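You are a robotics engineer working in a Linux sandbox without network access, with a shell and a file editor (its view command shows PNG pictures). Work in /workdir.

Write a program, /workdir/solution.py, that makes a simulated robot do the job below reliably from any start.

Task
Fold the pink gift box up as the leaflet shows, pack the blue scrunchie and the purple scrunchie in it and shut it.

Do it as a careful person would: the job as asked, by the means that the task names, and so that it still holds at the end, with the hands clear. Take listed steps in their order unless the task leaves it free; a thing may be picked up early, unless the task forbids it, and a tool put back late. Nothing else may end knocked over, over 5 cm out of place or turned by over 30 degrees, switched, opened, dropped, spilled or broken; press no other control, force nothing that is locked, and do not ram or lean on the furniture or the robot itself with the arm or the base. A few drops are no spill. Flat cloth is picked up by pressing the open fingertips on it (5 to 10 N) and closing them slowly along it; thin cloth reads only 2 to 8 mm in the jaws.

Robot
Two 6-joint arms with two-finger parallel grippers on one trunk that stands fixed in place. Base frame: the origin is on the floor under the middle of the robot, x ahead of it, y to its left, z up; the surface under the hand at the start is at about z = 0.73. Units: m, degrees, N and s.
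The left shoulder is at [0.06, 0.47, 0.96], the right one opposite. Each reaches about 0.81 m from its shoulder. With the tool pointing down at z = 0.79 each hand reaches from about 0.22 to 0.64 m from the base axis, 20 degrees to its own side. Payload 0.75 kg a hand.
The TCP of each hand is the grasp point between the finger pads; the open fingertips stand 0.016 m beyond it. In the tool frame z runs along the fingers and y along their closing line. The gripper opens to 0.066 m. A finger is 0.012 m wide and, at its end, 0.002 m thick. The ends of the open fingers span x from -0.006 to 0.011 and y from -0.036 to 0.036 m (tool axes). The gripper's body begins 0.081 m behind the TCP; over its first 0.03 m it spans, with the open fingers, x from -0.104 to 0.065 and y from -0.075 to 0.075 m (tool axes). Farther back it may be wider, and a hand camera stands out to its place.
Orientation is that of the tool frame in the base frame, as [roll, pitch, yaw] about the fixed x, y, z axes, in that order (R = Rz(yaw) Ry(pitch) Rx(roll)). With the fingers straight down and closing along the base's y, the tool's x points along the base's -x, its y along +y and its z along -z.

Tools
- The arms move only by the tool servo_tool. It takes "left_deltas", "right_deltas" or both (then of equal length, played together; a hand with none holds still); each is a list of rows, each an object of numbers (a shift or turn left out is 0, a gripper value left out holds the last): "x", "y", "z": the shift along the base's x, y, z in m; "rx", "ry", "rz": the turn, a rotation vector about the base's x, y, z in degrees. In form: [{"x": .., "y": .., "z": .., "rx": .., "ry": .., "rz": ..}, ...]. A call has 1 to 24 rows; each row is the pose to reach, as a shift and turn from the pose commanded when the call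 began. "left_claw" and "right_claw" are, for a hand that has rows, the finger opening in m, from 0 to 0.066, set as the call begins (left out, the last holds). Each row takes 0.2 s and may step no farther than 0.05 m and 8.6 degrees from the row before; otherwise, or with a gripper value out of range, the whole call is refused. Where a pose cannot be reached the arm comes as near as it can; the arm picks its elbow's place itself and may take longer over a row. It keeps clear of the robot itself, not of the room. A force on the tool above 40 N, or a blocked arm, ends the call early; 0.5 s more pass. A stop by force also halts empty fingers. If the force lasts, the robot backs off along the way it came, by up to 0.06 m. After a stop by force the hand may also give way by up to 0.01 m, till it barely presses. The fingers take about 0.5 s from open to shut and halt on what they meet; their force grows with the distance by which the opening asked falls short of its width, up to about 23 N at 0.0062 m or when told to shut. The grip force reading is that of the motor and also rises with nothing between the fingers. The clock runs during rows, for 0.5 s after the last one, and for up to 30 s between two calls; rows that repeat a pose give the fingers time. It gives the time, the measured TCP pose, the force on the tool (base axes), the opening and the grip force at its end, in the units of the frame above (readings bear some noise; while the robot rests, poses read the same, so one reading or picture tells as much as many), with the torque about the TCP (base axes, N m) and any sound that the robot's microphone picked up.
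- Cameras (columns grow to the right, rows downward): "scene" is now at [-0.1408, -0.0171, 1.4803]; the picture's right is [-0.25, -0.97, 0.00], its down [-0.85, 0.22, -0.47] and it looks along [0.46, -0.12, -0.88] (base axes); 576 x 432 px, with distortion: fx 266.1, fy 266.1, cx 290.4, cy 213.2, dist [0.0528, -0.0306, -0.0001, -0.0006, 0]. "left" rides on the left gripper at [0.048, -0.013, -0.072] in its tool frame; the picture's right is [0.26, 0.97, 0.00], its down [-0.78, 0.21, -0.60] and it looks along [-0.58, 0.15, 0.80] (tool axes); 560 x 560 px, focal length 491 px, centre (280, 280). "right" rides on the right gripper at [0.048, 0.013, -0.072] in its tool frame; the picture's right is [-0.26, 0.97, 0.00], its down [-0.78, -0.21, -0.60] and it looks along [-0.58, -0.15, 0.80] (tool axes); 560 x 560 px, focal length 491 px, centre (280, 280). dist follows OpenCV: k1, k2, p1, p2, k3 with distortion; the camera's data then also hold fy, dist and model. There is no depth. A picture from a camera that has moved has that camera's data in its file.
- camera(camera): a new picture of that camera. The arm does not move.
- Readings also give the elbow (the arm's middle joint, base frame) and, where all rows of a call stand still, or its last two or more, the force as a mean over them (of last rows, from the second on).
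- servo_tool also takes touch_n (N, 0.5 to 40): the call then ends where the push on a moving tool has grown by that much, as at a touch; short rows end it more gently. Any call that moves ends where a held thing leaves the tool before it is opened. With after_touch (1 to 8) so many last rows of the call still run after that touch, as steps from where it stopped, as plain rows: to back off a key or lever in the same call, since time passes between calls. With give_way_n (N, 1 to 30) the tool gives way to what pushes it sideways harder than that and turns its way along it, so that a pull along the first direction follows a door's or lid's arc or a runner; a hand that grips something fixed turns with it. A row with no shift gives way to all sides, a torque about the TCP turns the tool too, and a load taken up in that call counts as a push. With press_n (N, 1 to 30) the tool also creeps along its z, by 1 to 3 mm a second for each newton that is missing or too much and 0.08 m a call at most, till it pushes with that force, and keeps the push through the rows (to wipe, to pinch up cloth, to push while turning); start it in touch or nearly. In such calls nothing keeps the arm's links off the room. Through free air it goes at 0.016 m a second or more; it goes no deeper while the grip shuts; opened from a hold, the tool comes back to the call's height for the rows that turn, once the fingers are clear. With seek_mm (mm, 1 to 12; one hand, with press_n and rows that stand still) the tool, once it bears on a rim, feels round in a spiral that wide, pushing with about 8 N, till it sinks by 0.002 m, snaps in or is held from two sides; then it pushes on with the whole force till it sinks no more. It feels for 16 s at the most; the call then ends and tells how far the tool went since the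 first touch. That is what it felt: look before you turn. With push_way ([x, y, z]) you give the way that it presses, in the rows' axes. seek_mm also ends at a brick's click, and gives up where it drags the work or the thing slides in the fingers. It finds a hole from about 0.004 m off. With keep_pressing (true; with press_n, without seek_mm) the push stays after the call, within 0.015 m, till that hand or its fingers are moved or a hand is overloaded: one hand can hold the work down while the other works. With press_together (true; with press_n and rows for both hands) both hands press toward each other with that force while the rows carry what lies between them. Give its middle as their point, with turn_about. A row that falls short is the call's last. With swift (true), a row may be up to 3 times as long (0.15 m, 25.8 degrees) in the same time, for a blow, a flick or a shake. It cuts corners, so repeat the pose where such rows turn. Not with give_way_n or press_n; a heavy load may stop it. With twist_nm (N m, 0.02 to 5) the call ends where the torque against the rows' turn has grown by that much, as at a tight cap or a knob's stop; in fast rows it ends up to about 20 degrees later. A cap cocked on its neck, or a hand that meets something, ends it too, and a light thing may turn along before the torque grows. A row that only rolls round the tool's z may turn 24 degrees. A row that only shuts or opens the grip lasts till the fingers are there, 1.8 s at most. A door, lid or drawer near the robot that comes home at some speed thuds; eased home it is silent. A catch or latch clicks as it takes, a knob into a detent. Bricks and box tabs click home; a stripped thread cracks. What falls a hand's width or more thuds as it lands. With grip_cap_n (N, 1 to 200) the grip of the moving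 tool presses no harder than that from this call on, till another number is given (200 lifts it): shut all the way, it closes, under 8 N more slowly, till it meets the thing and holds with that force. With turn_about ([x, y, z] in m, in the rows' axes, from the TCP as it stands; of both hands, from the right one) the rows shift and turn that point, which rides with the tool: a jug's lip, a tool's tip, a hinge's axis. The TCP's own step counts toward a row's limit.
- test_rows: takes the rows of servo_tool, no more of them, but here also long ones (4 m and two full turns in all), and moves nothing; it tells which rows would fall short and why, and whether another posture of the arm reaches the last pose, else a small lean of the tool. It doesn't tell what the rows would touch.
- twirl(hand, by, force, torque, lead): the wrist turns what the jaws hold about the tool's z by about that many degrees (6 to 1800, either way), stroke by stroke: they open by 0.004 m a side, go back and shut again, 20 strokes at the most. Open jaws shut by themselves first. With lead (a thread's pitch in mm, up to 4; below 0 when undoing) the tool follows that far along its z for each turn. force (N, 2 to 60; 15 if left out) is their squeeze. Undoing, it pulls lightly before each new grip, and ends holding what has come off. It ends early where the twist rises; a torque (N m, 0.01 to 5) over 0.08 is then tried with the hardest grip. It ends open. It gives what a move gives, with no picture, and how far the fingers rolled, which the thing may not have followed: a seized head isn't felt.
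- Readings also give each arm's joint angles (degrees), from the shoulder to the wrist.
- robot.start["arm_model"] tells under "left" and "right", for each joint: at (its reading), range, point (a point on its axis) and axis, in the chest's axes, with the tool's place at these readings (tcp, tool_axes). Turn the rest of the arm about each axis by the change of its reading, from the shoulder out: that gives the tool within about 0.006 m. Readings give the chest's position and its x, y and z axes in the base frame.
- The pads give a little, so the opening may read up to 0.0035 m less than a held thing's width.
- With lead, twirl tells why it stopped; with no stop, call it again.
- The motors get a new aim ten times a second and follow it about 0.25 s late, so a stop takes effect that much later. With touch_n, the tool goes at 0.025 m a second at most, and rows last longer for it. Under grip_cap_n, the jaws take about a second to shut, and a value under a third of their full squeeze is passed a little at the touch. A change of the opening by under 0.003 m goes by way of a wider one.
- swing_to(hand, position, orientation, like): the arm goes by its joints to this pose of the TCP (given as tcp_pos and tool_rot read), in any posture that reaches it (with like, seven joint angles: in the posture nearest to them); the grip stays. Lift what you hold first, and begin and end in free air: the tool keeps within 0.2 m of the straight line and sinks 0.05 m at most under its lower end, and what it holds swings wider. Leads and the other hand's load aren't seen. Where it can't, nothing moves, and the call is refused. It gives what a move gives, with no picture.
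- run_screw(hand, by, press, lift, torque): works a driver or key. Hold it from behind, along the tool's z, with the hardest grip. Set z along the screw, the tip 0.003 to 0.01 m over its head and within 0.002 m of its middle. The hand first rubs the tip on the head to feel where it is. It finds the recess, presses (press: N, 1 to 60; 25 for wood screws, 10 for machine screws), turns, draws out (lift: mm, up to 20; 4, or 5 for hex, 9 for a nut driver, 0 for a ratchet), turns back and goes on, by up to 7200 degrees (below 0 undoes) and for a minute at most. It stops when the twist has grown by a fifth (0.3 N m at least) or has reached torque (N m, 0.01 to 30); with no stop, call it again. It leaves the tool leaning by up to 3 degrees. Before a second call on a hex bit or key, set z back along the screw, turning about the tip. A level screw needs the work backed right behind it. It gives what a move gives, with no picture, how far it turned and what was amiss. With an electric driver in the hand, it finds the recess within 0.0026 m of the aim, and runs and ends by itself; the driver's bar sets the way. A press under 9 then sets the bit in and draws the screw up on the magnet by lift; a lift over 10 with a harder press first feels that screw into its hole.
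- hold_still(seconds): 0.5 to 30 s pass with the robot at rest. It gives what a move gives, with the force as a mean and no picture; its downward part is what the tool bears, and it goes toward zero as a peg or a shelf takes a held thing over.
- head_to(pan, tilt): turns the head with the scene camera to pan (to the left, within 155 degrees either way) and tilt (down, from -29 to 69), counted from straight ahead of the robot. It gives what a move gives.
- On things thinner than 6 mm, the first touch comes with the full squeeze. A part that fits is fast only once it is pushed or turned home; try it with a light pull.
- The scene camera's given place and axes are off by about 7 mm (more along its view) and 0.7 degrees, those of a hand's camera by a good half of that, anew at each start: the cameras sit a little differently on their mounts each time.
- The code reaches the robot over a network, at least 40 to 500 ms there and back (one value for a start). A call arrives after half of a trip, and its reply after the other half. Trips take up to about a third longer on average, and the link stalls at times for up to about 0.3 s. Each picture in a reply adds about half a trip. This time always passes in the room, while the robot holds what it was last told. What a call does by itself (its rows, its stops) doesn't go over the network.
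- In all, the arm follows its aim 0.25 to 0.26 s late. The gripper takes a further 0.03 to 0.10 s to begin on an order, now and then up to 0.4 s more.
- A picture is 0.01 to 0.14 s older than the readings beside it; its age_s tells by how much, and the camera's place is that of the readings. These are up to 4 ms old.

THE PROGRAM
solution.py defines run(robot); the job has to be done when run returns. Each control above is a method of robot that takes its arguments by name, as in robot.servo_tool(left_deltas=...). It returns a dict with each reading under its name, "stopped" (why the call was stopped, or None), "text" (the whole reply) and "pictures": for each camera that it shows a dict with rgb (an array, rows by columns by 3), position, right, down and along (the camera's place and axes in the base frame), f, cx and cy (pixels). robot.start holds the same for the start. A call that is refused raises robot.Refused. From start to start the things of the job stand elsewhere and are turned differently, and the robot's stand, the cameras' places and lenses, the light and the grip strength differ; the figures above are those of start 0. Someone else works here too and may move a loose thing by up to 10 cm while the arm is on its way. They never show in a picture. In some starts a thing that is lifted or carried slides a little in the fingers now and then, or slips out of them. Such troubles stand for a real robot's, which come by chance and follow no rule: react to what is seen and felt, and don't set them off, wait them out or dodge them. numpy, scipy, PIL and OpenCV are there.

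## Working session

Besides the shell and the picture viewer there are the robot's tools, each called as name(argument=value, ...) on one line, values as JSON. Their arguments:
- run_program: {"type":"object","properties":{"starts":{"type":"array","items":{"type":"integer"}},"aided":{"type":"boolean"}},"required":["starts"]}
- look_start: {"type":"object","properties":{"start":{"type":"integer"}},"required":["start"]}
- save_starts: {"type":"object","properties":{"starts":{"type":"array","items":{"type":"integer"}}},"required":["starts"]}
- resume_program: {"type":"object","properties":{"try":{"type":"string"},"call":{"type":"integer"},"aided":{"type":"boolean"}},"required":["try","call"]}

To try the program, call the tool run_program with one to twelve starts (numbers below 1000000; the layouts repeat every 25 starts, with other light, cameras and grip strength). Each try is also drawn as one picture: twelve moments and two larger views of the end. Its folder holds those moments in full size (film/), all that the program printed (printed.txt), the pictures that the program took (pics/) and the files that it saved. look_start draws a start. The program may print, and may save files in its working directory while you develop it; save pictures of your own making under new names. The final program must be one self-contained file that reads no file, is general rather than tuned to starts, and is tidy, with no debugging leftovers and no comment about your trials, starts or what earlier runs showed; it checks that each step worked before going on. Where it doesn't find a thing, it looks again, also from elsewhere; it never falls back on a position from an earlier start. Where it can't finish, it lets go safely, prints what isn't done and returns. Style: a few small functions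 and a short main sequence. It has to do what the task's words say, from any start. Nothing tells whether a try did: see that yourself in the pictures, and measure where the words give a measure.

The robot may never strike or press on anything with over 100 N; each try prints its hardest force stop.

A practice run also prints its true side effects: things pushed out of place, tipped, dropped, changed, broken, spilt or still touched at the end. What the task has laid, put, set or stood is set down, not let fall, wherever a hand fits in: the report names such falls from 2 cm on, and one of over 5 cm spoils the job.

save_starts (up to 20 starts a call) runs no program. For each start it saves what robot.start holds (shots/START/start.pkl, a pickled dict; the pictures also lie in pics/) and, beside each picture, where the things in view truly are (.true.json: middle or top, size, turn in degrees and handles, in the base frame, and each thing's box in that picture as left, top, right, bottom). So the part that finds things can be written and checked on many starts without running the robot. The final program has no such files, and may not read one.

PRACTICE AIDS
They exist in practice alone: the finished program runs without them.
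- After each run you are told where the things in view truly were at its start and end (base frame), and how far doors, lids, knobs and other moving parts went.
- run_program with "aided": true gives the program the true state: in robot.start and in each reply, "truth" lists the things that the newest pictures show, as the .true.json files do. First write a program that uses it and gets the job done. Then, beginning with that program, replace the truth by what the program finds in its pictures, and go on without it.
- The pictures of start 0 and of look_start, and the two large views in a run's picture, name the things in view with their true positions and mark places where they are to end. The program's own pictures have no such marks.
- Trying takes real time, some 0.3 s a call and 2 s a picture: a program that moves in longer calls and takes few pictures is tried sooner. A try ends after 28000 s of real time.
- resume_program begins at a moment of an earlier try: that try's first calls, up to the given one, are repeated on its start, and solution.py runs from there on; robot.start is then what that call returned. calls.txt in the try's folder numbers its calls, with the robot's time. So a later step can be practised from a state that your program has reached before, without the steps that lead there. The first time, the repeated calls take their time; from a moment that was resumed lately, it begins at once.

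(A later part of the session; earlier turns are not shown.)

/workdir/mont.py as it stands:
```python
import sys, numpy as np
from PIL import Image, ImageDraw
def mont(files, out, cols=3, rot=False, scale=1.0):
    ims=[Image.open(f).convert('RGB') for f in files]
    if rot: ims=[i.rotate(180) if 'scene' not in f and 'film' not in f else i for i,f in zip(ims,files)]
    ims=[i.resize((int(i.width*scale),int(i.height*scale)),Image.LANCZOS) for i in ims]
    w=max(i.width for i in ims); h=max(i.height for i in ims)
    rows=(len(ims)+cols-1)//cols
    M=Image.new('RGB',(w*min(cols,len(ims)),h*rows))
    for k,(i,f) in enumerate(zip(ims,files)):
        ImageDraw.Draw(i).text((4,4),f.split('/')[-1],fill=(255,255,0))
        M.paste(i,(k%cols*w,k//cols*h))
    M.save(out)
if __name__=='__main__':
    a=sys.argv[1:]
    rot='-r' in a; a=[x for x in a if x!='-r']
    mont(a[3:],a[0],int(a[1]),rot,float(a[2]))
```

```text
truly, at the end (base frame, m): blue shorts middle [0.451, 0.521, 0.748], its own corners (two of the hem, then the upper outer ends) [[0.463, 0.638, 0.76], [0.451, 0.49, 0.731], [0.44, 0.564, 0.732], [0.503, 0.592, 0.766]], the middle of its top edge [0.497, 0.614, 0.732], 30% lying open; pink gift box wall top middle [0.388, -0.102, 0.781], turned to 79.1 degrees (shut 90.0, open 0.0); pink gift box inner wall middle [0.388, -0.098, 0.758], turned to 99.9 degrees (shut 90.0, open 0.0); pink gift box lid flap middle [0.388, -0.094, 0.761], turned to 87.3 degrees (shut 90.0, open 0.0); pink gift box left side middle [0.302, -0.04, 0.756], turned to 89.9 degrees (shut 90.0, open 0.0); pink gift box lid middle [0.388, -0.034, 0.781], turned to 92.3 degrees (shut 90.0, open 0.0); pink gift box back wall middle [0.389, 0.024, 0.756], turned to 87.5 degrees (shut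 90.0, open 0.0); pink gift box right lid wing middle [0.469, -0.037, 0.763], turned to 93.1 degrees (shut 90.0, open 0.0); pink gift box right side middle [0.474, -0.042, 0.756], turned to 91.4 degrees (shut 90.0, open 0.0)
truly, parts that move: pink gift box inner wall turns from 90 (shut) to 0 (open) degrees: -0 at the start, -0 to 154.9 on the way, 99.9 at the end; pink gift box left front ear turns from 90 (shut) to 0 (open) degrees: -0 at the start, -73 to 172 on the way, 89.6 at the end; pink gift box wall top turns from 90 (shut) to 0 (open) degrees: -0 at the start, -0.2 to 82.8 on the way, 79.1 at the end; pink gift box front wall turns from 90 (shut) to 0 (open) degrees: -0 at the start, -0.2 to 90.6 on the way, 89.5 at the end; pink gift box left side turns from 90 (shut) to 0 (open) degrees: -0 at the start, -0 to 160.4 on the way, 89.9 at the end; pink gift box right front ear turns from 90 (shut) to 0 (open) degrees: -0 at the start, -75.1 to 172 on the way, 89.6 at the end; pink gift box right side turns from 90 (shut) to 0 (open) degrees: -0 at the start, -0 to 160.1 on the way, 91.4 at the end; pink gift box left back ear turns from 90 (shut) to 0 (open) degrees: 0 at the start, -76 to 172 on the way, 90.3 at the end

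start 999001: the program ran to its end; ended at 1134 s after 615 calls; force stops 0; side effects: none; picture: runs/068_start999001/film.png
truly, at the start (base frame, m): pink gift box middle [0.421, 0.004, 0.731], turned 46.0 degrees; blue scrunchie middle [0.608, 0.21, 0.739], turned -83.0 degrees; pink gift box inside top [0.42, 0.005, 0.733], turned 46.0 degrees; purple scrunchie middle [0.291, -0.216, 0.739], turned 47.0 degrees; pink gift box right back ear middle [0.436, 0.145, 0.731], turned to 0.0 degrees (shut 90.0, open 0.0); pink gift box back wall middle [0.358, 0.066, 0.731], turned to -0.0 degrees (shut 90.0, open 0.0); pink gift box right lid wing middle [0.366, 0.198, 0.731], turned to 0.0 degrees (shut 90.0, open 0.0); pink gift box lid middle [0.298, 0.124, 0.731], turned to -0.0 degrees (shut 90.0, open 0.0); pink gift box right side middle [0.499, 0.083, 0.731], turned to -0.0 degrees (shut 90.0, open 0.0); pink gift box left side middle [0.344, -0.076, 0.731], turned to -0.0 degrees (shut 90.0, open 0.0); pink gift box left front ear middle [0.408, -0.138, 0.731], turned to -0.0 degrees (shut 90.0, open 0.0); pink gift box left back ear middle [0.281, -0.014, 0.731], turned to 0.0 degrees (shut 90.0, open 0.0); pink gift box lid flap middle [0.242, 0.179, 0.731], turned to -0.0 degrees (shut 90.0, open 0.0); pink gift box left lid wing middle [0.226, 0.055, 0.731], turned to 0.0 degrees (shut 90.0, open 0.0); pink gift box right front ear middle [0.563, 0.02, 0.731], turned to -0.0 degrees (shut 90.0, open 0.0); pink gift box front wall middle [0.485, -0.058, 0.731], turned to -0.0 degrees (shut 90.0, open 0.0)
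truly, at the end (base frame, m): blue shorts middle [0.351, 0.571, 0.748], its own corners (two of the hem, then the upper outer ends) [[0.363, 0.688, 0.76], [0.351, 0.54, 0.731], [0.34, 0.614, 0.732], [0.403, 0.642, 0.766]], the middle of its top edge [0.397, 0.664, 0.732], 30% lying open; pink gift box wall top middle [0.385, -0.102, 0.781], turned to 80.0 degrees (shut 90.0, open 0.0); pink gift box inner wall middle [0.385, -0.099, 0.758], turned to 99.1 degrees (shut 90.0, open 0.0); pink gift box lid flap middle [0.385, -0.094, 0.761], turned to 87.7 degrees (shut 90.0, open 0.0); pink gift box left side middle [0.298, -0.041, 0.756], turned to 89.9 degrees (shut 90.0, open 0.0); pink gift box left lid wing middle [0.304, -0.037, 0.763], turned to 93.9 degrees (shut 90.0, open 0.0); pink gift box lid middle [0.385, -0.034, 0.781], turned to 92.0 degrees (shut 90.0, open 0.0); folded blue shorts middle [0.599, 0.573, 0.753], turned -89.0 degrees; folded blue shorts middle [0.588, 0.562, 0.737], turned -91.0 degrees; pink gift box back wall middle [0.385, 0.024, 0.756], turned to 87.5 degrees (shut 90.0, open 0.0); pink gift box right lid wing middle [0.465, -0.037, 0.763], turned to 94.3 degrees (shut 90.0, open 0.0); pink gift box right side middle [0.471, -0.041, 0.756], turned to 91.4 degrees (shut 90.0, open 0.0)
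truly, parts that move: pink gift box right back ear turns from 90 (shut) to 0 (open) degrees: 0 at the start, -78.2 to 172 on the way, 91.4 at the end; pink gift box back wall turns from 90 (shut) to 0 (open) degrees: -0 at the start, -1.1 to 90.7 on the way, 87.5 at the end; pink gift box right lid wing turns from 90 (shut) to 0 (open) degrees: 0 at the start, 0 to 172 on the way, 94.3 at the end; pink gift box lid turns from 90 (shut) to 0 (open) degrees: -0 at the start, -0.2 to 92.6 on the way, 92 at the end; pink gift box right side turns from 90 (shut) to 0 (open) degrees: -0 at the start, -0 to 161 on the way, 91.4 at the end; pink gift box left side turns from 90 (shut) to 0 (open) degrees: -0 at the start, -0 to 161.2 on the way, 89.9 at the end; pink gift box left front ear turns from 90 (shut) to 0 (open) degrees: -0 at the start, -76.2 to 172 on the way, 89.6 at the end; pink gift box left back ear turns from 90 (shut) to 0 (open) degrees: 0 at the start, -78.4 to 172 on the way, 90.8 at the end

start 65019: the program ran to its end; ended at 1171 s after 621 calls; force stops 0; side effects: none; picture: runs/068_start65019/film.png
truly, at the start (base frame, m): pink gift box middle [0.343, 0.157, 0.731], turned -171.0 degrees; blue scrunchie middle [0.531, 0.397, 0.739], turned -154.0 degrees; pink gift box inside top [0.344, 0.155, 0.733], turned -171.0 degrees; purple scrunchie middle [0.393, -0.177, 0.739], turned -90.0 degrees; pink gift box lid flap middle [0.381, -0.091, 0.731], turned to 0.0 degrees (shut 90.0, open 0.0); pink gift box lid middle [0.369, -0.013, 0.731], turned to -0.0 degrees (shut 90.0, open 0.0); pink gift box right lid wing middle [0.271, -0.032, 0.731], turned to 0.0 degrees (shut 90.0, open 0.0); pink gift box inner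 wall middle [0.321, 0.299, 0.731], turned to -0.0 degrees (shut 90.0, open 0.0); pink gift box wall top middle [0.326, 0.272, 0.731], turned to -0.0 degrees (shut 90.0, open 0.0); pink gift box back wall middle [0.357, 0.069, 0.731], turned to -0.0 degrees (shut 90.0, open 0.0); pink gift box left front ear middle [0.439, 0.263, 0.731], turned to -0.0 degrees (shut 90.0, open 0.0); pink gift box left lid wing middle [0.469, -0.001, 0.731], turned to 0.0 degrees (shut 90.0, open 0.0); pink gift box front wall middle [0.33, 0.245, 0.731], turned to -0.0 degrees (shut 90.0, open 0.0); pink gift box right back ear middle [0.247, 0.053, 0.731], turned to 0.0 degrees (shut 90.0, open 0.0); pink gift box left back ear middle [0.466, 0.086, 0.731], turned to 0.0 degrees (shut 90.0, open 0.0); pink gift box left side middle [0.453, 0.174, 0.731], turned to -0.0 degrees (shut 90.0, open 0.0)
truly, at the end (base frame, m): blue shorts middle [0.351, 0.671, 0.748], its own corners (two of the hem, then the upper outer ends) [[0.363, 0.788, 0.76], [0.352, 0.64, 0.731], [0.34, 0.714, 0.732], [0.403, 0.742, 0.766]], the middle of its top edge [0.397, 0.764, 0.732], 30% lying open; pink gift box wall top middle [0.373, 0.113, 0.781], turned to 78.5 degrees (shut 90.0, open 0.0); pink gift box front wall middle [0.373, 0.117, 0.756], turned to 89.5 degrees (shut 90.0, open 0.0); pink gift box inner wall middle [0.373, 0.11, 0.758], turned to 100.5 degrees (shut 90.0, open 0.0); pink gift box lid flap middle [0.373, 0.105, 0.755], turned to 85.2 degrees (shut 90.0, open 0.0); pink gift box right side middle [0.287, 0.052, 0.756], turned to 89.9 degrees (shut 90.0, open 0.0); pink gift box lid middle [0.373, 0.046, 0.778], turned to 94.6 degrees (shut 90.0, open 0.0); pink gift box left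 side middle [0.459, 0.053, 0.756], turned to 91.4 degrees (shut 90.0, open 0.0); pink gift box left lid wing middle [0.454, 0.048, 0.76], turned to 94.6 degrees (shut 90.0, open 0.0); pink gift box back wall middle [0.373, -0.013, 0.756], turned to 87.8 degrees (shut 90.0, open 0.0)
truly, parts that move: pink gift box lid flap turns from 90 (shut) to 0 (open) degrees: 0 at the start, 0 to 138 on the way, 85.2 at the end; pink gift box lid turns from 90 (shut) to 0 (open) degrees: -0 at the start, -0.2 to 94.9 on the way, 94.6 at the end; pink gift box right lid wing turns from 90 (shut) to 0 (open) degrees: 0 at the start, 0 to 172 on the way, 94.6 at the end; pink gift box inner wall turns from 90 (shut) to 0 (open) degrees: -0 at the start, -0 to 154.3 on the way, 100.5 at the end; pink gift box wall top turns from 90 (shut) to 0 (open) degrees: -0 at the start, -0.2 to 82.1 on the way, 78.5 at the end; pink gift box back wall turns from 90 (shut) to 0 (open) degrees: -0 at the start, -1.1 to 90.7 on the way, 87.8 at the end; pink gift box left front ear turns from 90 (shut) to 0 (open) degrees: -0 at the start, -78.4 to 172 on the way, 89.6 at the end; pink gift box left lid wing turns from 90 (shut) to 0 (open) degrees: 0 at the start, 0 to 172 on the way, 94.6 at the end

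start 31337: the program ran to its end; ended at 1090 s after 612 calls; force stops 0; side effects: none; picture: runs/068_start31337/film.png
truly, at the start (base frame, m): pink gift box middle [0.372, 0.119, 0.731], turned 168.0 degrees; blue scrunchie middle [0.441, 0.359, 0.739], turned -101.0 degrees; pink gift box inside top [0.372, 0.117, 0.733], turned 168.0 degrees; purple scrunchie middle [0.368, -0.211, 0.739], turned 59.0 degrees; pink gift box inner wall middle [0.401, 0.26, 0.731], turned to -0.0 degrees (shut 90.0, open 0.0); pink gift box right lid wing middle [0.239, -0.033, 0.731], turned to 0.0 degrees (shut 90.0, open 0.0); pink gift box lid middle [0.337, -0.05, 0.731], turned to -0.0 degrees (shut 90.0, open 0.0); pink gift box lid flap middle [0.322, -0.127, 0.731], turned to 0.0 degrees (shut 90.0, open 0.0); pink gift box wall top middle [0.396, 0.233, 0.731], turned to -0.0 degrees (shut 90.0, open 0.0); pink gift box back wall middle [0.354, 0.032, 0.731], turned to -0.0 degrees (shut 90.0, open 0.0); pink gift box right back ear middle [0.246, 0.055, 0.731], turned to 0.0 degrees (shut 90.0, open 0.0); pink gift box front wall middle [0.39, 0.206, 0.731], turned to -0.0 degrees (shut 90.0, open 0.0); pink gift box left lid wing middle [0.435, -0.073, 0.731], turned to 0.0 degrees (shut 90.0, open 0.0); folded blue shorts middle [0.549, 0.623, 0.753], turned -89.0 degrees; pink gift box left front ear middle [0.499, 0.184, 0.731], turned to -0.0 degrees (shut 90.0, open 0.0); blue shorts middle [0.301, 0.621, 0.748], its own corners (two of the hem, then the upper outer ends) [[0.313, 0.738, 0.76], [0.301, 0.59, 0.731], [0.29, 0.664, 0.732], [0.353, 0.692, 0.766]], the middle of its top edge [0.347, 0.714, 0.732], 30% lying open
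truly, at the end (base frame, m): pink gift box middle [0.383, 0.04, 0.731], turned -179.0 degrees; blue shorts middle [0.301, 0.621, 0.748], its own corners (two of the hem, then the upper outer ends) [[0.313, 0.738, 0.76], [0.301, 0.59, 0.731], [0.29, 0.664, 0.732], [0.353, 0.692, 0.766]], the middle of its top edge [0.347, 0.714, 0.732], 30% lying open; pink gift box wall top middle [0.382, 0.101, 0.781], turned to 78.8 degrees (shut 90.0, open 0.0); pink gift box front wall middle [0.382, 0.104, 0.756], turned to 89.5 degrees (shut 90.0, open 0.0); pink gift box inner wall middle [0.383, 0.097, 0.758], turned to 100.2 degrees (shut 90.0, open 0.0); pink gift box lid flap middle [0.383, 0.093, 0.759], turned to 86.8 degrees (shut 90.0, open 0.0); folded blue shorts middle [0.549, 0.623, 0.753], turned -89.0 degrees; folded blue shorts middle [0.538, 0.612, 0.737], turned -91.0 degrees; pink gift box right side middle [0.297, 0.039, 0.756], turned to 89.9 degrees (shut 90.0, open 0.0); pink gift box right lid wing middle [0.303, 0.035, 0.762], turned to 94.0 degrees (shut 90.0, open 0.0); pink gift box lid middle [0.383, 0.033, 0.78], turned to 92.9 degrees (shut 90.0, open 0.0); pink gift box back wall middle [0.384, -0.025, 0.756], turned to 87.6 degrees (shut 90.0, open 0.0); pink gift box left lid wing middle [0.464, 0.037, 0.762], turned to 93.9 degrees (shut 90.0, open 0.0); pink gift box left side middle [0.469, 0.041, 0.756], turned to 91.4 degrees (shut 90.0, open 0.0)
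truly, parts that move: pink gift box inner wall turns from 90 (shut) to 0 (open) degrees: -0 at the start, -0 to 154.4 on the way, 100.2 at the end; pink gift box right lid wing turns from 90 (shut) to 0 (open) degrees: 0 at the start, 0 to 172 on the way, 94 at the end; pink gift box lid turns from 90 (shut) to 0 (open) degrees: -0 at the start, -0.2 to 92.9 on the way, 92.9 at the end; pink gift box lid flap turns from 90 (shut) to 0 (open) degrees: 0 at the start, 0 to 138.3 on the way, 86.8 at the end; pink gift box wall top turns from 90 (shut) to 0 (open) degrees: -0 at the start, -0.1 to 79.9 on the way, 78.8 at the end; pink gift box back wall turns from 90 (shut) to 0 (open) degrees: -0 at the start, -1.1 to 90.6 on the way, 87.6 at the end; pink gift box right back ear turns from 90 (shut) to 0 (open) degrees: 0 at the start, -76.2 to 172 on the way, 91.1 at the end; pink gift box front wall turns from 90 (shut) to 0 (open) degrees: -0 at the start, -0.2 to 90.6 on the way, 89.5 at the end

start 500014: the program ran to its end; ended at 1105 s after 609 calls; force stops 0; side effects: none; picture: runs/068_start500014/film.png
truly, at the start (base frame, m): pink gift box middle [0.367, -0.076, 0.731], turned 165.0 degrees; blue scrunchie middle [0.441, 0.239, 0.739], turned 97.0 degrees; pink gift box inside top [0.366, -0.078, 0.733], turned 165.0 degrees; purple scrunchie middle [0.391, -0.401, 0.739], turned 6.0 degrees; pink gift box left lid wing middle [0.417, -0.271, 0.731], turned to 0.0 degrees (shut 90.0, open 0.0); pink gift box inner wall middle [0.405, 0.063, 0.731], turned to -0.0 degrees (shut 90.0, open 0.0); pink gift box wall top middle [0.398, 0.036, 0.731], turned to -0.0 degrees (shut 90.0, open 0.0); pink gift box right front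 ear middle [0.284, 0.04, 0.731], turned to -0.0 degrees (shut 90.0, open 0.0); pink gift box front wall middle [0.39, 0.01, 0.731], turned to -0.0 degrees (shut 90.0, open 0.0); pink gift box lid flap middle [0.3, -0.318, 0.731], turned to 0.0 degrees (shut 90.0, open 0.0); pink gift box lid middle [0.321, -0.242, 0.731], turned to -0.0 degrees (shut 90.0, open 0.0); pink gift box left back ear middle [0.45, -0.191, 0.731], turned to 0.0 degrees (shut 90.0, open 0.0); pink gift box right side middle [0.26, -0.047, 0.731], turned to -0.0 degrees (shut 90.0, open 0.0); pink gift box back wall middle [0.343, -0.162, 0.731], turned to -0.0 degrees (shut 90.0, open 0.0); leaflet middle [0.628, -0.155, 0.863], turned -101.0 degrees; pink gift box left front ear middle [0.498, -0.019, 0.731], turned to -0.0 degrees (shut 90.0, open 0.0)
truly, at the end (base frame, m): pink gift box middle [0.369, 0.048, 0.731], turned -178.0 degrees; blue shorts middle [0.301, 0.521, 0.748], its own corners (two of the hem, then the upper outer ends) [[0.313, 0.638, 0.76], [0.301, 0.49, 0.731], [0.29, 0.564, 0.732], [0.353, 0.592, 0.766]], the middle of its top edge [0.347, 0.614, 0.732], 30% lying open; pink gift box wall top middle [0.368, 0.109, 0.781], turned to 79.9 degrees (shut 90.0, open 0.0); folded blue shorts middle [0.549, 0.523, 0.753], turned -89.0 degrees; folded blue shorts middle [0.538, 0.512, 0.737], turned -91.0 degrees; pink gift box front wall middle [0.368, 0.112, 0.756], turned to 89.5 degrees (shut 90.0, open 0.0); pink gift box inner wall middle [0.368, 0.105, 0.758], turned to 99.2 degrees (shut 90.0, open 0.0); pink gift box lid flap middle [0.368, 0.1, 0.759], turned to 86.7 degrees (shut 90.0, open 0.0); pink gift box right side middle [0.283, 0.045, 0.756], turned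 to 89.9 degrees (shut 90.0, open 0.0); pink gift box right lid wing middle [0.289, 0.041, 0.762], turned to 94.2 degrees (shut 90.0, open 0.0); pink gift box lid middle [0.369, 0.041, 0.78], turned to 93.0 degrees (shut 90.0, open 0.0); pink gift box left lid wing middle [0.45, 0.045, 0.762], turned to 93.9 degrees (shut 90.0, open 0.0); pink gift box left side middle [0.455, 0.05, 0.756], turned to 91.4 degrees (shut 90.0, open 0.0); pink gift box back wall middle [0.371, -0.017, 0.756], turned to 87.6 degrees (shut 90.0, open 0.0); leaflet middle [0.628, -0.155, 0.863], turned -101.0 degrees
truly, parts that move: pink gift box left lid wing turns from 90 (shut) to 0 (open) degrees: 0 at the start, 0 to 172 on the way, 93.9 at the end; pink gift box inner wall turns from 90 (shut) to 0 (open) degrees: -0 at the start, -0 to 154.9 on the way, 99.2 at the end; pink gift box wall top turns from 90 (shut) to 0 (open) degrees: -0 at the start, -0.2 to 82.8 on the way, 79.9 at the end; pink gift box right front ear turns from 90 (shut) to 0 (open) degrees: -0 at the start, -75.2 to 172 on the way, 89.6 at the end; pink gift box front wall turns from 90 (shut) to 0 (open) degrees: -0 at the start, -0.3 to 90.6 on the way, 89.5 at the end; pink gift box lid flap turns from 90 (shut) to 0 (open) degrees: 0 at the start, 0 to 140.9 on the way, 86.7 at the end; pink gift box lid turns from 90 (shut) to 0 (open) degrees: -0 at the start, -0.1 to 93 on the way, 93 at the end; pink gift box left back ear turns from 90 (shut) to 0 (open) degrees: 0 at the start, -77.3 to 172 on the way, 91.3 at the end
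```

```bash
cd /workdir && d=runs/068_start40003; ls $d/pics | grep png | tail -16 | tr '\n' ' '; echo; tail -75 $d/calls.txt | awk '{printf "%s:%s:%s ", $1,$2,substr($4,1,3)}'; echo; python3 mont.py tmp/a.png 4 0.66 $(ls $d/pics/*.png | tail -12)
```

```text
579_scene.png 581_left.png 583_right.png 617_right.png 618_scene.png 622_scene.png 625_right.png 633_right.png 635_left.png 636_scene.png 638_left.png 639_scene.png 641_left.png 642_scene.png 644_left.png 645_scene.png 
522:967.3:ser 523:968.5:ser 524:968.7:cam 525:969.8:cam 526:970.1:cam 527:972.9:ser 528:973.1:cam 529:977.9:ser 530:978.1:cam 531:980.3:ser 532:981.4:ser 533:982.4:ser 534:983.5:ser 535:984.6:ser 536:989.5:ser 537:991.6:ser 538:993.0:ser 539:994.1:ser 540:995.5:ser 541:996.8:ser 542:998.0:ser 543:999.7:ser 544:1001.4:ser 545:1002.6:ser 546:1003.7:ser 547:1004.9:ser 548:1006.0:ser 549:1007.1:ser 550:1008.3:ser 551:1009.8:ser 552:1012.0:ser 553:1013.3:ser 554:1014.4:ser 555:1015.6:ser 556:1016.7:ser 557:1018.5:ser 558:1020.0:ser 559:1022.2:ser 560:1024.0:ser 561:1027.8:ser 562:1032.5:hol 563:1032.7:cam 564:1034.5:cam 565:1036.8:ser 566:1038.4:ser 567:1041.4:ser 568:1041.6:cam 569:1043.6:ser 570:1048.2:ser 571:1048.4:cam 572:1050.7:ser 573:1052.1:ser 574:1053.6:ser 575:1056.5:ser 576:1058.3:ser 577:1060.0:ser 578:1061.6:ser 579:1061.8:cam 580:1065.3:ser 581:1065.5:cam 582:1067.0:cam 583:1068.9:ser 584:1069.1:cam 585:1070.6:cam 586:1072.7:ser 587:1073.0:cam 588:1074.4:cam 589:1076.3:ser 590:1076.5:cam 591:1077.9:cam 592:1081.3:ser 593:1082.8:ser 594:1087.2:ser 595:1088.4:ser 596:1089.5:ser 
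```

View /workdir/tmp/a.png

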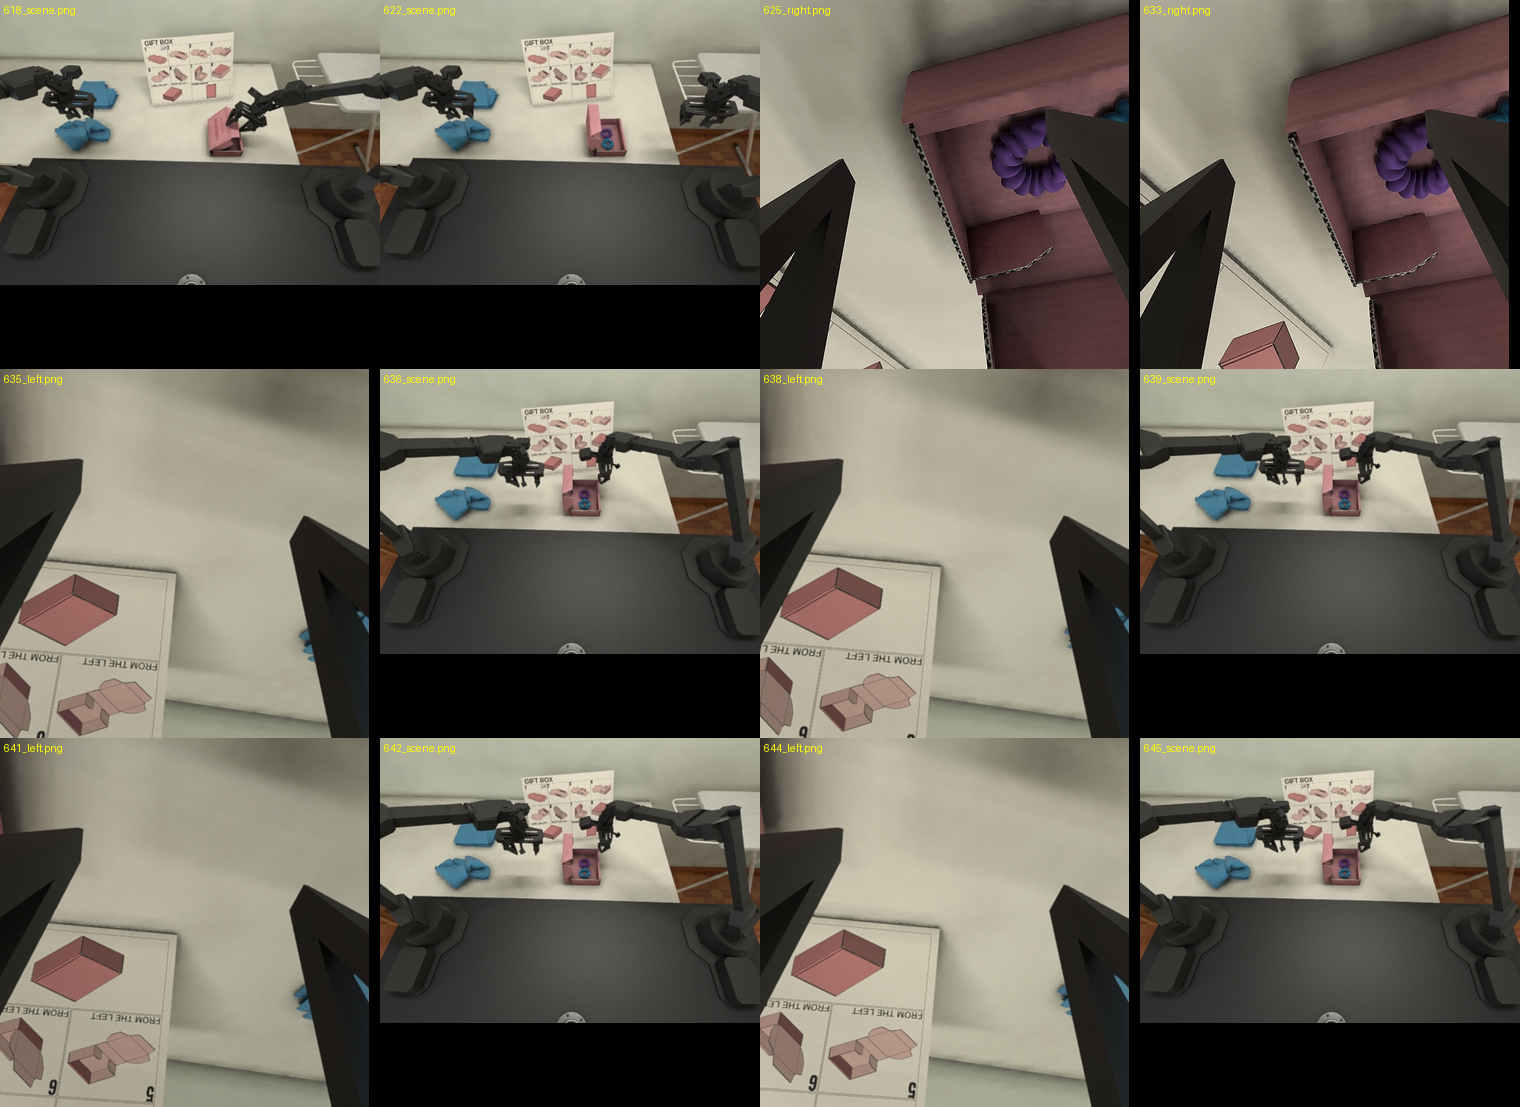

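```bash
cd /workdir && d=runs/068_start40003; python3 - <<'EOF'
from PIL import Image
d='runs/068_start40003/pics/'
M=Image.new('RGB',(420*3,420*2))
for k,f in enumerate(('581_left','583_right','617_right')): M.paste(Image.open(d+f+'.png').convert('RGB').rotate(180).resize((420,420),Image.LANCZOS),(k*420,0))
for k,f in enumerate(('579_scene','618_scene','622_scene')): M.paste(Image.open(d+f+'.png').convert('RGB').crop((230,110,400,280)).resize((420,420),Image.LANCZOS),(k*420,420))
M.save('tmp/a.png')
EOF
cat src/z_dbg.py build.py; cat s.sh; sh s.sh 060_start82 10 11 | cut -c1-200
```

```text
import pickle, base64
np.set_printoptions(precision=1, suppress=True, linewidth=200)
DBG = dict(n=0, truth={}, shown={}, rig=None)
SHORT = {'front wall': 'front', 'wall top': 'top', 'inner wall': 'inner', 'back wall': 'back', 'lid': 'lid', 'lid flap': 'flap'}
def log(*a):
    with open('log.txt', 'a') as f: print(*a, file=f)
def took(r):
    DBG['n'] += 1; DBG['click'] = DBG.get('click') or 'click' in r['text']
    for t in r.get('truth', []): DBG['truth'][t['name']] = t
    for l in r['text'].split('\n'):
        sk = re.sub(r'[-\d.,\[\] ]+', ' ', l)[:200]
        if sk not in DBG.setdefault('sk', set()):
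            DBG['sk'].add(sk)
            with open('texts.txt', 'a') as f: print(DBG['n'], l[:400], file=f)
    if r.get('stopped') or 'out of reach' in r['text']: log(DBG['n'], 'STOP', r['stopped'], [l[:150] for l in r['text'].split('\n') if 'reach' in l])
def true_folds():
    rig = DBG['rig']; m = rig.mirror[1, 1] if rig else 1; out = {}
    for n, t in DBG['truth'].items():
        if 'now' in t:
            n = n[14:]; out[SHORT.get(n) or n.replace('lid wing', 'wing').replace('left', 'near' if m > 0 else 'far').replace('right', 'far' if m > 0 else 'near')] = t['now']
    return out
def truth_of(rig, name):
    t = DBG['truth'].get(name)
    return None if t is None else np.r_[np.array(t['centre'][:2]) * [1e3, 1e3 * rig.mirror[1, 1]], t['yaw'] if rig.mirror[1, 1] > 0 else (360 - t['yaw']) % 360 - 180]
def ab(n): return n if ' ' not in n else ''.join(w[0] for w in n.split())
def changes():
    out = []
    for n, v in true_folds().items():
        if abs(v - DBG['shown'].get(n, 0)) >= 2.5: DBG['shown'][n] = v; out.append('%s=%.0f' % (ab(n), v))
    if DBG['click']: out.append('CLICK'); DBG['click'] = False
    return ' '.join(out)
def I(v): return '[' + ' '.join('%.0f' % x for x in v) + ']'
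def note(tag, *hands):
    log(DBG['n'], tag, *['%s%s w%.1f F%.0f' % (h.name[0], I(between(h.aim(), h.at())[:3]), h.width, h.force[2]) for h in hands], changes())
def seen_log(hand, ok, aim, doubted):
    e = hand.eyes; DBG['rig'] = hand.rig; t = truth_of(hand.rig, 'pink gift box'); T = true_folds()
    H = jacobian(lambda x: (inv(flat(*x[BOX])) @ tcp(hand.name, hand.q + e.errors(hand.name, x)) @ shift(z=TIP))[:3, 3], e.x, range(45), [.01] * 45)
    off = ['%s:%.0f/%.0f' % (ab(n), e.fold(n), T.get(n, np.nan)) for n in PANELS if n in doubted or (n in T and abs(e.fold(n) - T[n]) > 7)]
    log(DBG['n'], 'look' if ok else 'BADLOOK', hand.name[0], I(e.last), 'jump', I(between(aim, hand.aim())[:3]), 'sd%.1f' % np.sqrt(np.diag(H @ e.P[:45, :45] @ H.T)).max(), I(e.x[BOX]), '' if t is None else 'err' + I(e.x[BOX] - t), *off, changes())
    if CHEAT:
        if not ok: e.x, e.P = DBG['before']
        for n in PANELS:
            if n in T and abs(e.fold(n) - T[n]) > 7 and n in doubted: e.expect(n, T[n], 3)
    return ok or CHEAT
def keep(rig, doubted):
    e = rig.eyes; DBG['rig'] = rig; DBG['before'] = e.x.copy(), e.P.copy()
    if KEEP: pickle.dump(dict(shot=DBG['shot'], x=e.x, P=e.P, touched=e.touched, doubted=doubted, folds=true_folds(), box=truth_of(rig, 'pink gift box')), open('look%03d.pkl' % DBG['n'], 'wb'))
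def plain(o): return {k: v for k, v in o.__dict__.items() if k not in ('rig', 'eyes', 'robot', 'hands', 'left', 'right', 'steps', 'reply')}
def mark(rig, k, name):
    DBG['rig'] = rig; log('==', k, name, 'call', DBG['n'])
    pickle.dump((k, DBG['n'], [plain(o) for o in (rig, rig.eyes, rig.left, rig.right)]), open('mark%d.pkl' % k, 'wb')); return k > LAST
def resumed(robot):
    if not RESUME: return Rig(robot), list(STEPS)
    k, n, S = pickle.loads(base64.b64decode(RESUME)); rig = Rig.__new__(Rig); rig.robot = robot; rig.eyes = Eyes()
    rig.left, rig.right = rig.hands = [Hand.__new__(Hand) for _ in 'lr']
    for o, s in zip((rig, rig.eyes, rig.left, rig.right), S): o.__dict__.update(s)
    for h in rig.hands: h.rig, h.eyes = rig, rig.eyes
    DBG['rig'] = rig; DBG['n'] = n
    rig.__dict__.setdefault('ends', dict(left=500, right=500)); rig.__dict__.setdefault('line', -40)
    rig.reply = robot.start
    return rig, list(STEPS)[k:]
import sys, base64, pickle, glob
src = ''.join(open(f).read() for f in sorted(glob.glob('src/*.py'))); res = ''; last = 99
for a in sys.argv[1:]:
    if a.endswith('.pkl'): res = base64.b64encode(open(a, 'rb').read()).decode(); print('resume at call', pickle.load(open(a, 'rb'))[1])
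    elif a[0] != '-': last = int(a)
open('solution.py', 'w').write(src + 'RESUME = %r\nLAST = %d\nCHEAT = %r\nKEEP = %r\n' % (res, last, '-c' in sys.argv, '-n' not in sys.argv))
# sh s.sh run_start from to : log between step marks
D=$(ls -d runs/$1 | tail -1); awk -v a="$2" -v b="$3" '/^== /{on=($2>=a && $2<=b)} on' $D/log.txt | sed 's/STOP stopped/STOP/; s/; the commanded pose.*//; s/ (the readings are.*//; s/the force on the tool passed its limit/force/; s/the held thing left the tool/left/; s/ hand)/)/; s/jump /j/; s/ sd[0-9.]*//' | cut -c1-130
== 10 the lid call 609
612 look r [95 14 0] j[-0 -1 -1] [367 -49 -0] err[3 1 -0] 
drag right -1 9
615  pinch r[-1 -1 -0] w2.0 F4 
620 look r [103 14 0] j[-1 -1 0] [381 -39 -0] err[3 1 -0] nbe:86/93 
622 look l [59 1 0] j[-1 1 -1] [381 -39 -0] err[3 1 -0] back:31/33 nbe:86/93 
624 look r [93 0 0] j[0 -1 0] [381 -39 -0] err[3 1 -0] nbe:86/93 
628 pin r[3 -0 2] w0.0 F16 
633  over l[2 -1 2] w44.0 F7 r[2 1 2] w0.0 F13 back=91 lid=46
639  tuck l[2 -1 3] w43.5 F-0 r[2 -0 1] w0.0 F5 lid=56 flap=86
640  tuck l[2 -1 3] w44.0 F8 r[2 -2 0] w0.0 F5 lid=59 flap=90
641  tuck l[2 -1 4] w43.7 F9 r[3 -2 -1] w0.0 F4 flap=98
642  tuck l[2 -1 6] w44.5 F10 r[2 -2 1] w0.0 F3 lid=67
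643  tuck l[3 -1 7] w44.7 F11 r[2 -2 0] w0.0 F3 lid=72
644  tuck l[3 -1 7] w45.0 F12 r[1 -2 -1] w0.0 F2 lid=77
650  pressed l[2 -2 1] w43.5 F4 r[-2 -4 -6] w0.0 F6 lid=93 flap=88
657 look r [121 0 0] j[-0 2 -0] [381 -40 -0] err[2 3 -0] back:88/88 lid:92/93 back=88 nbe=91
661 END 
```

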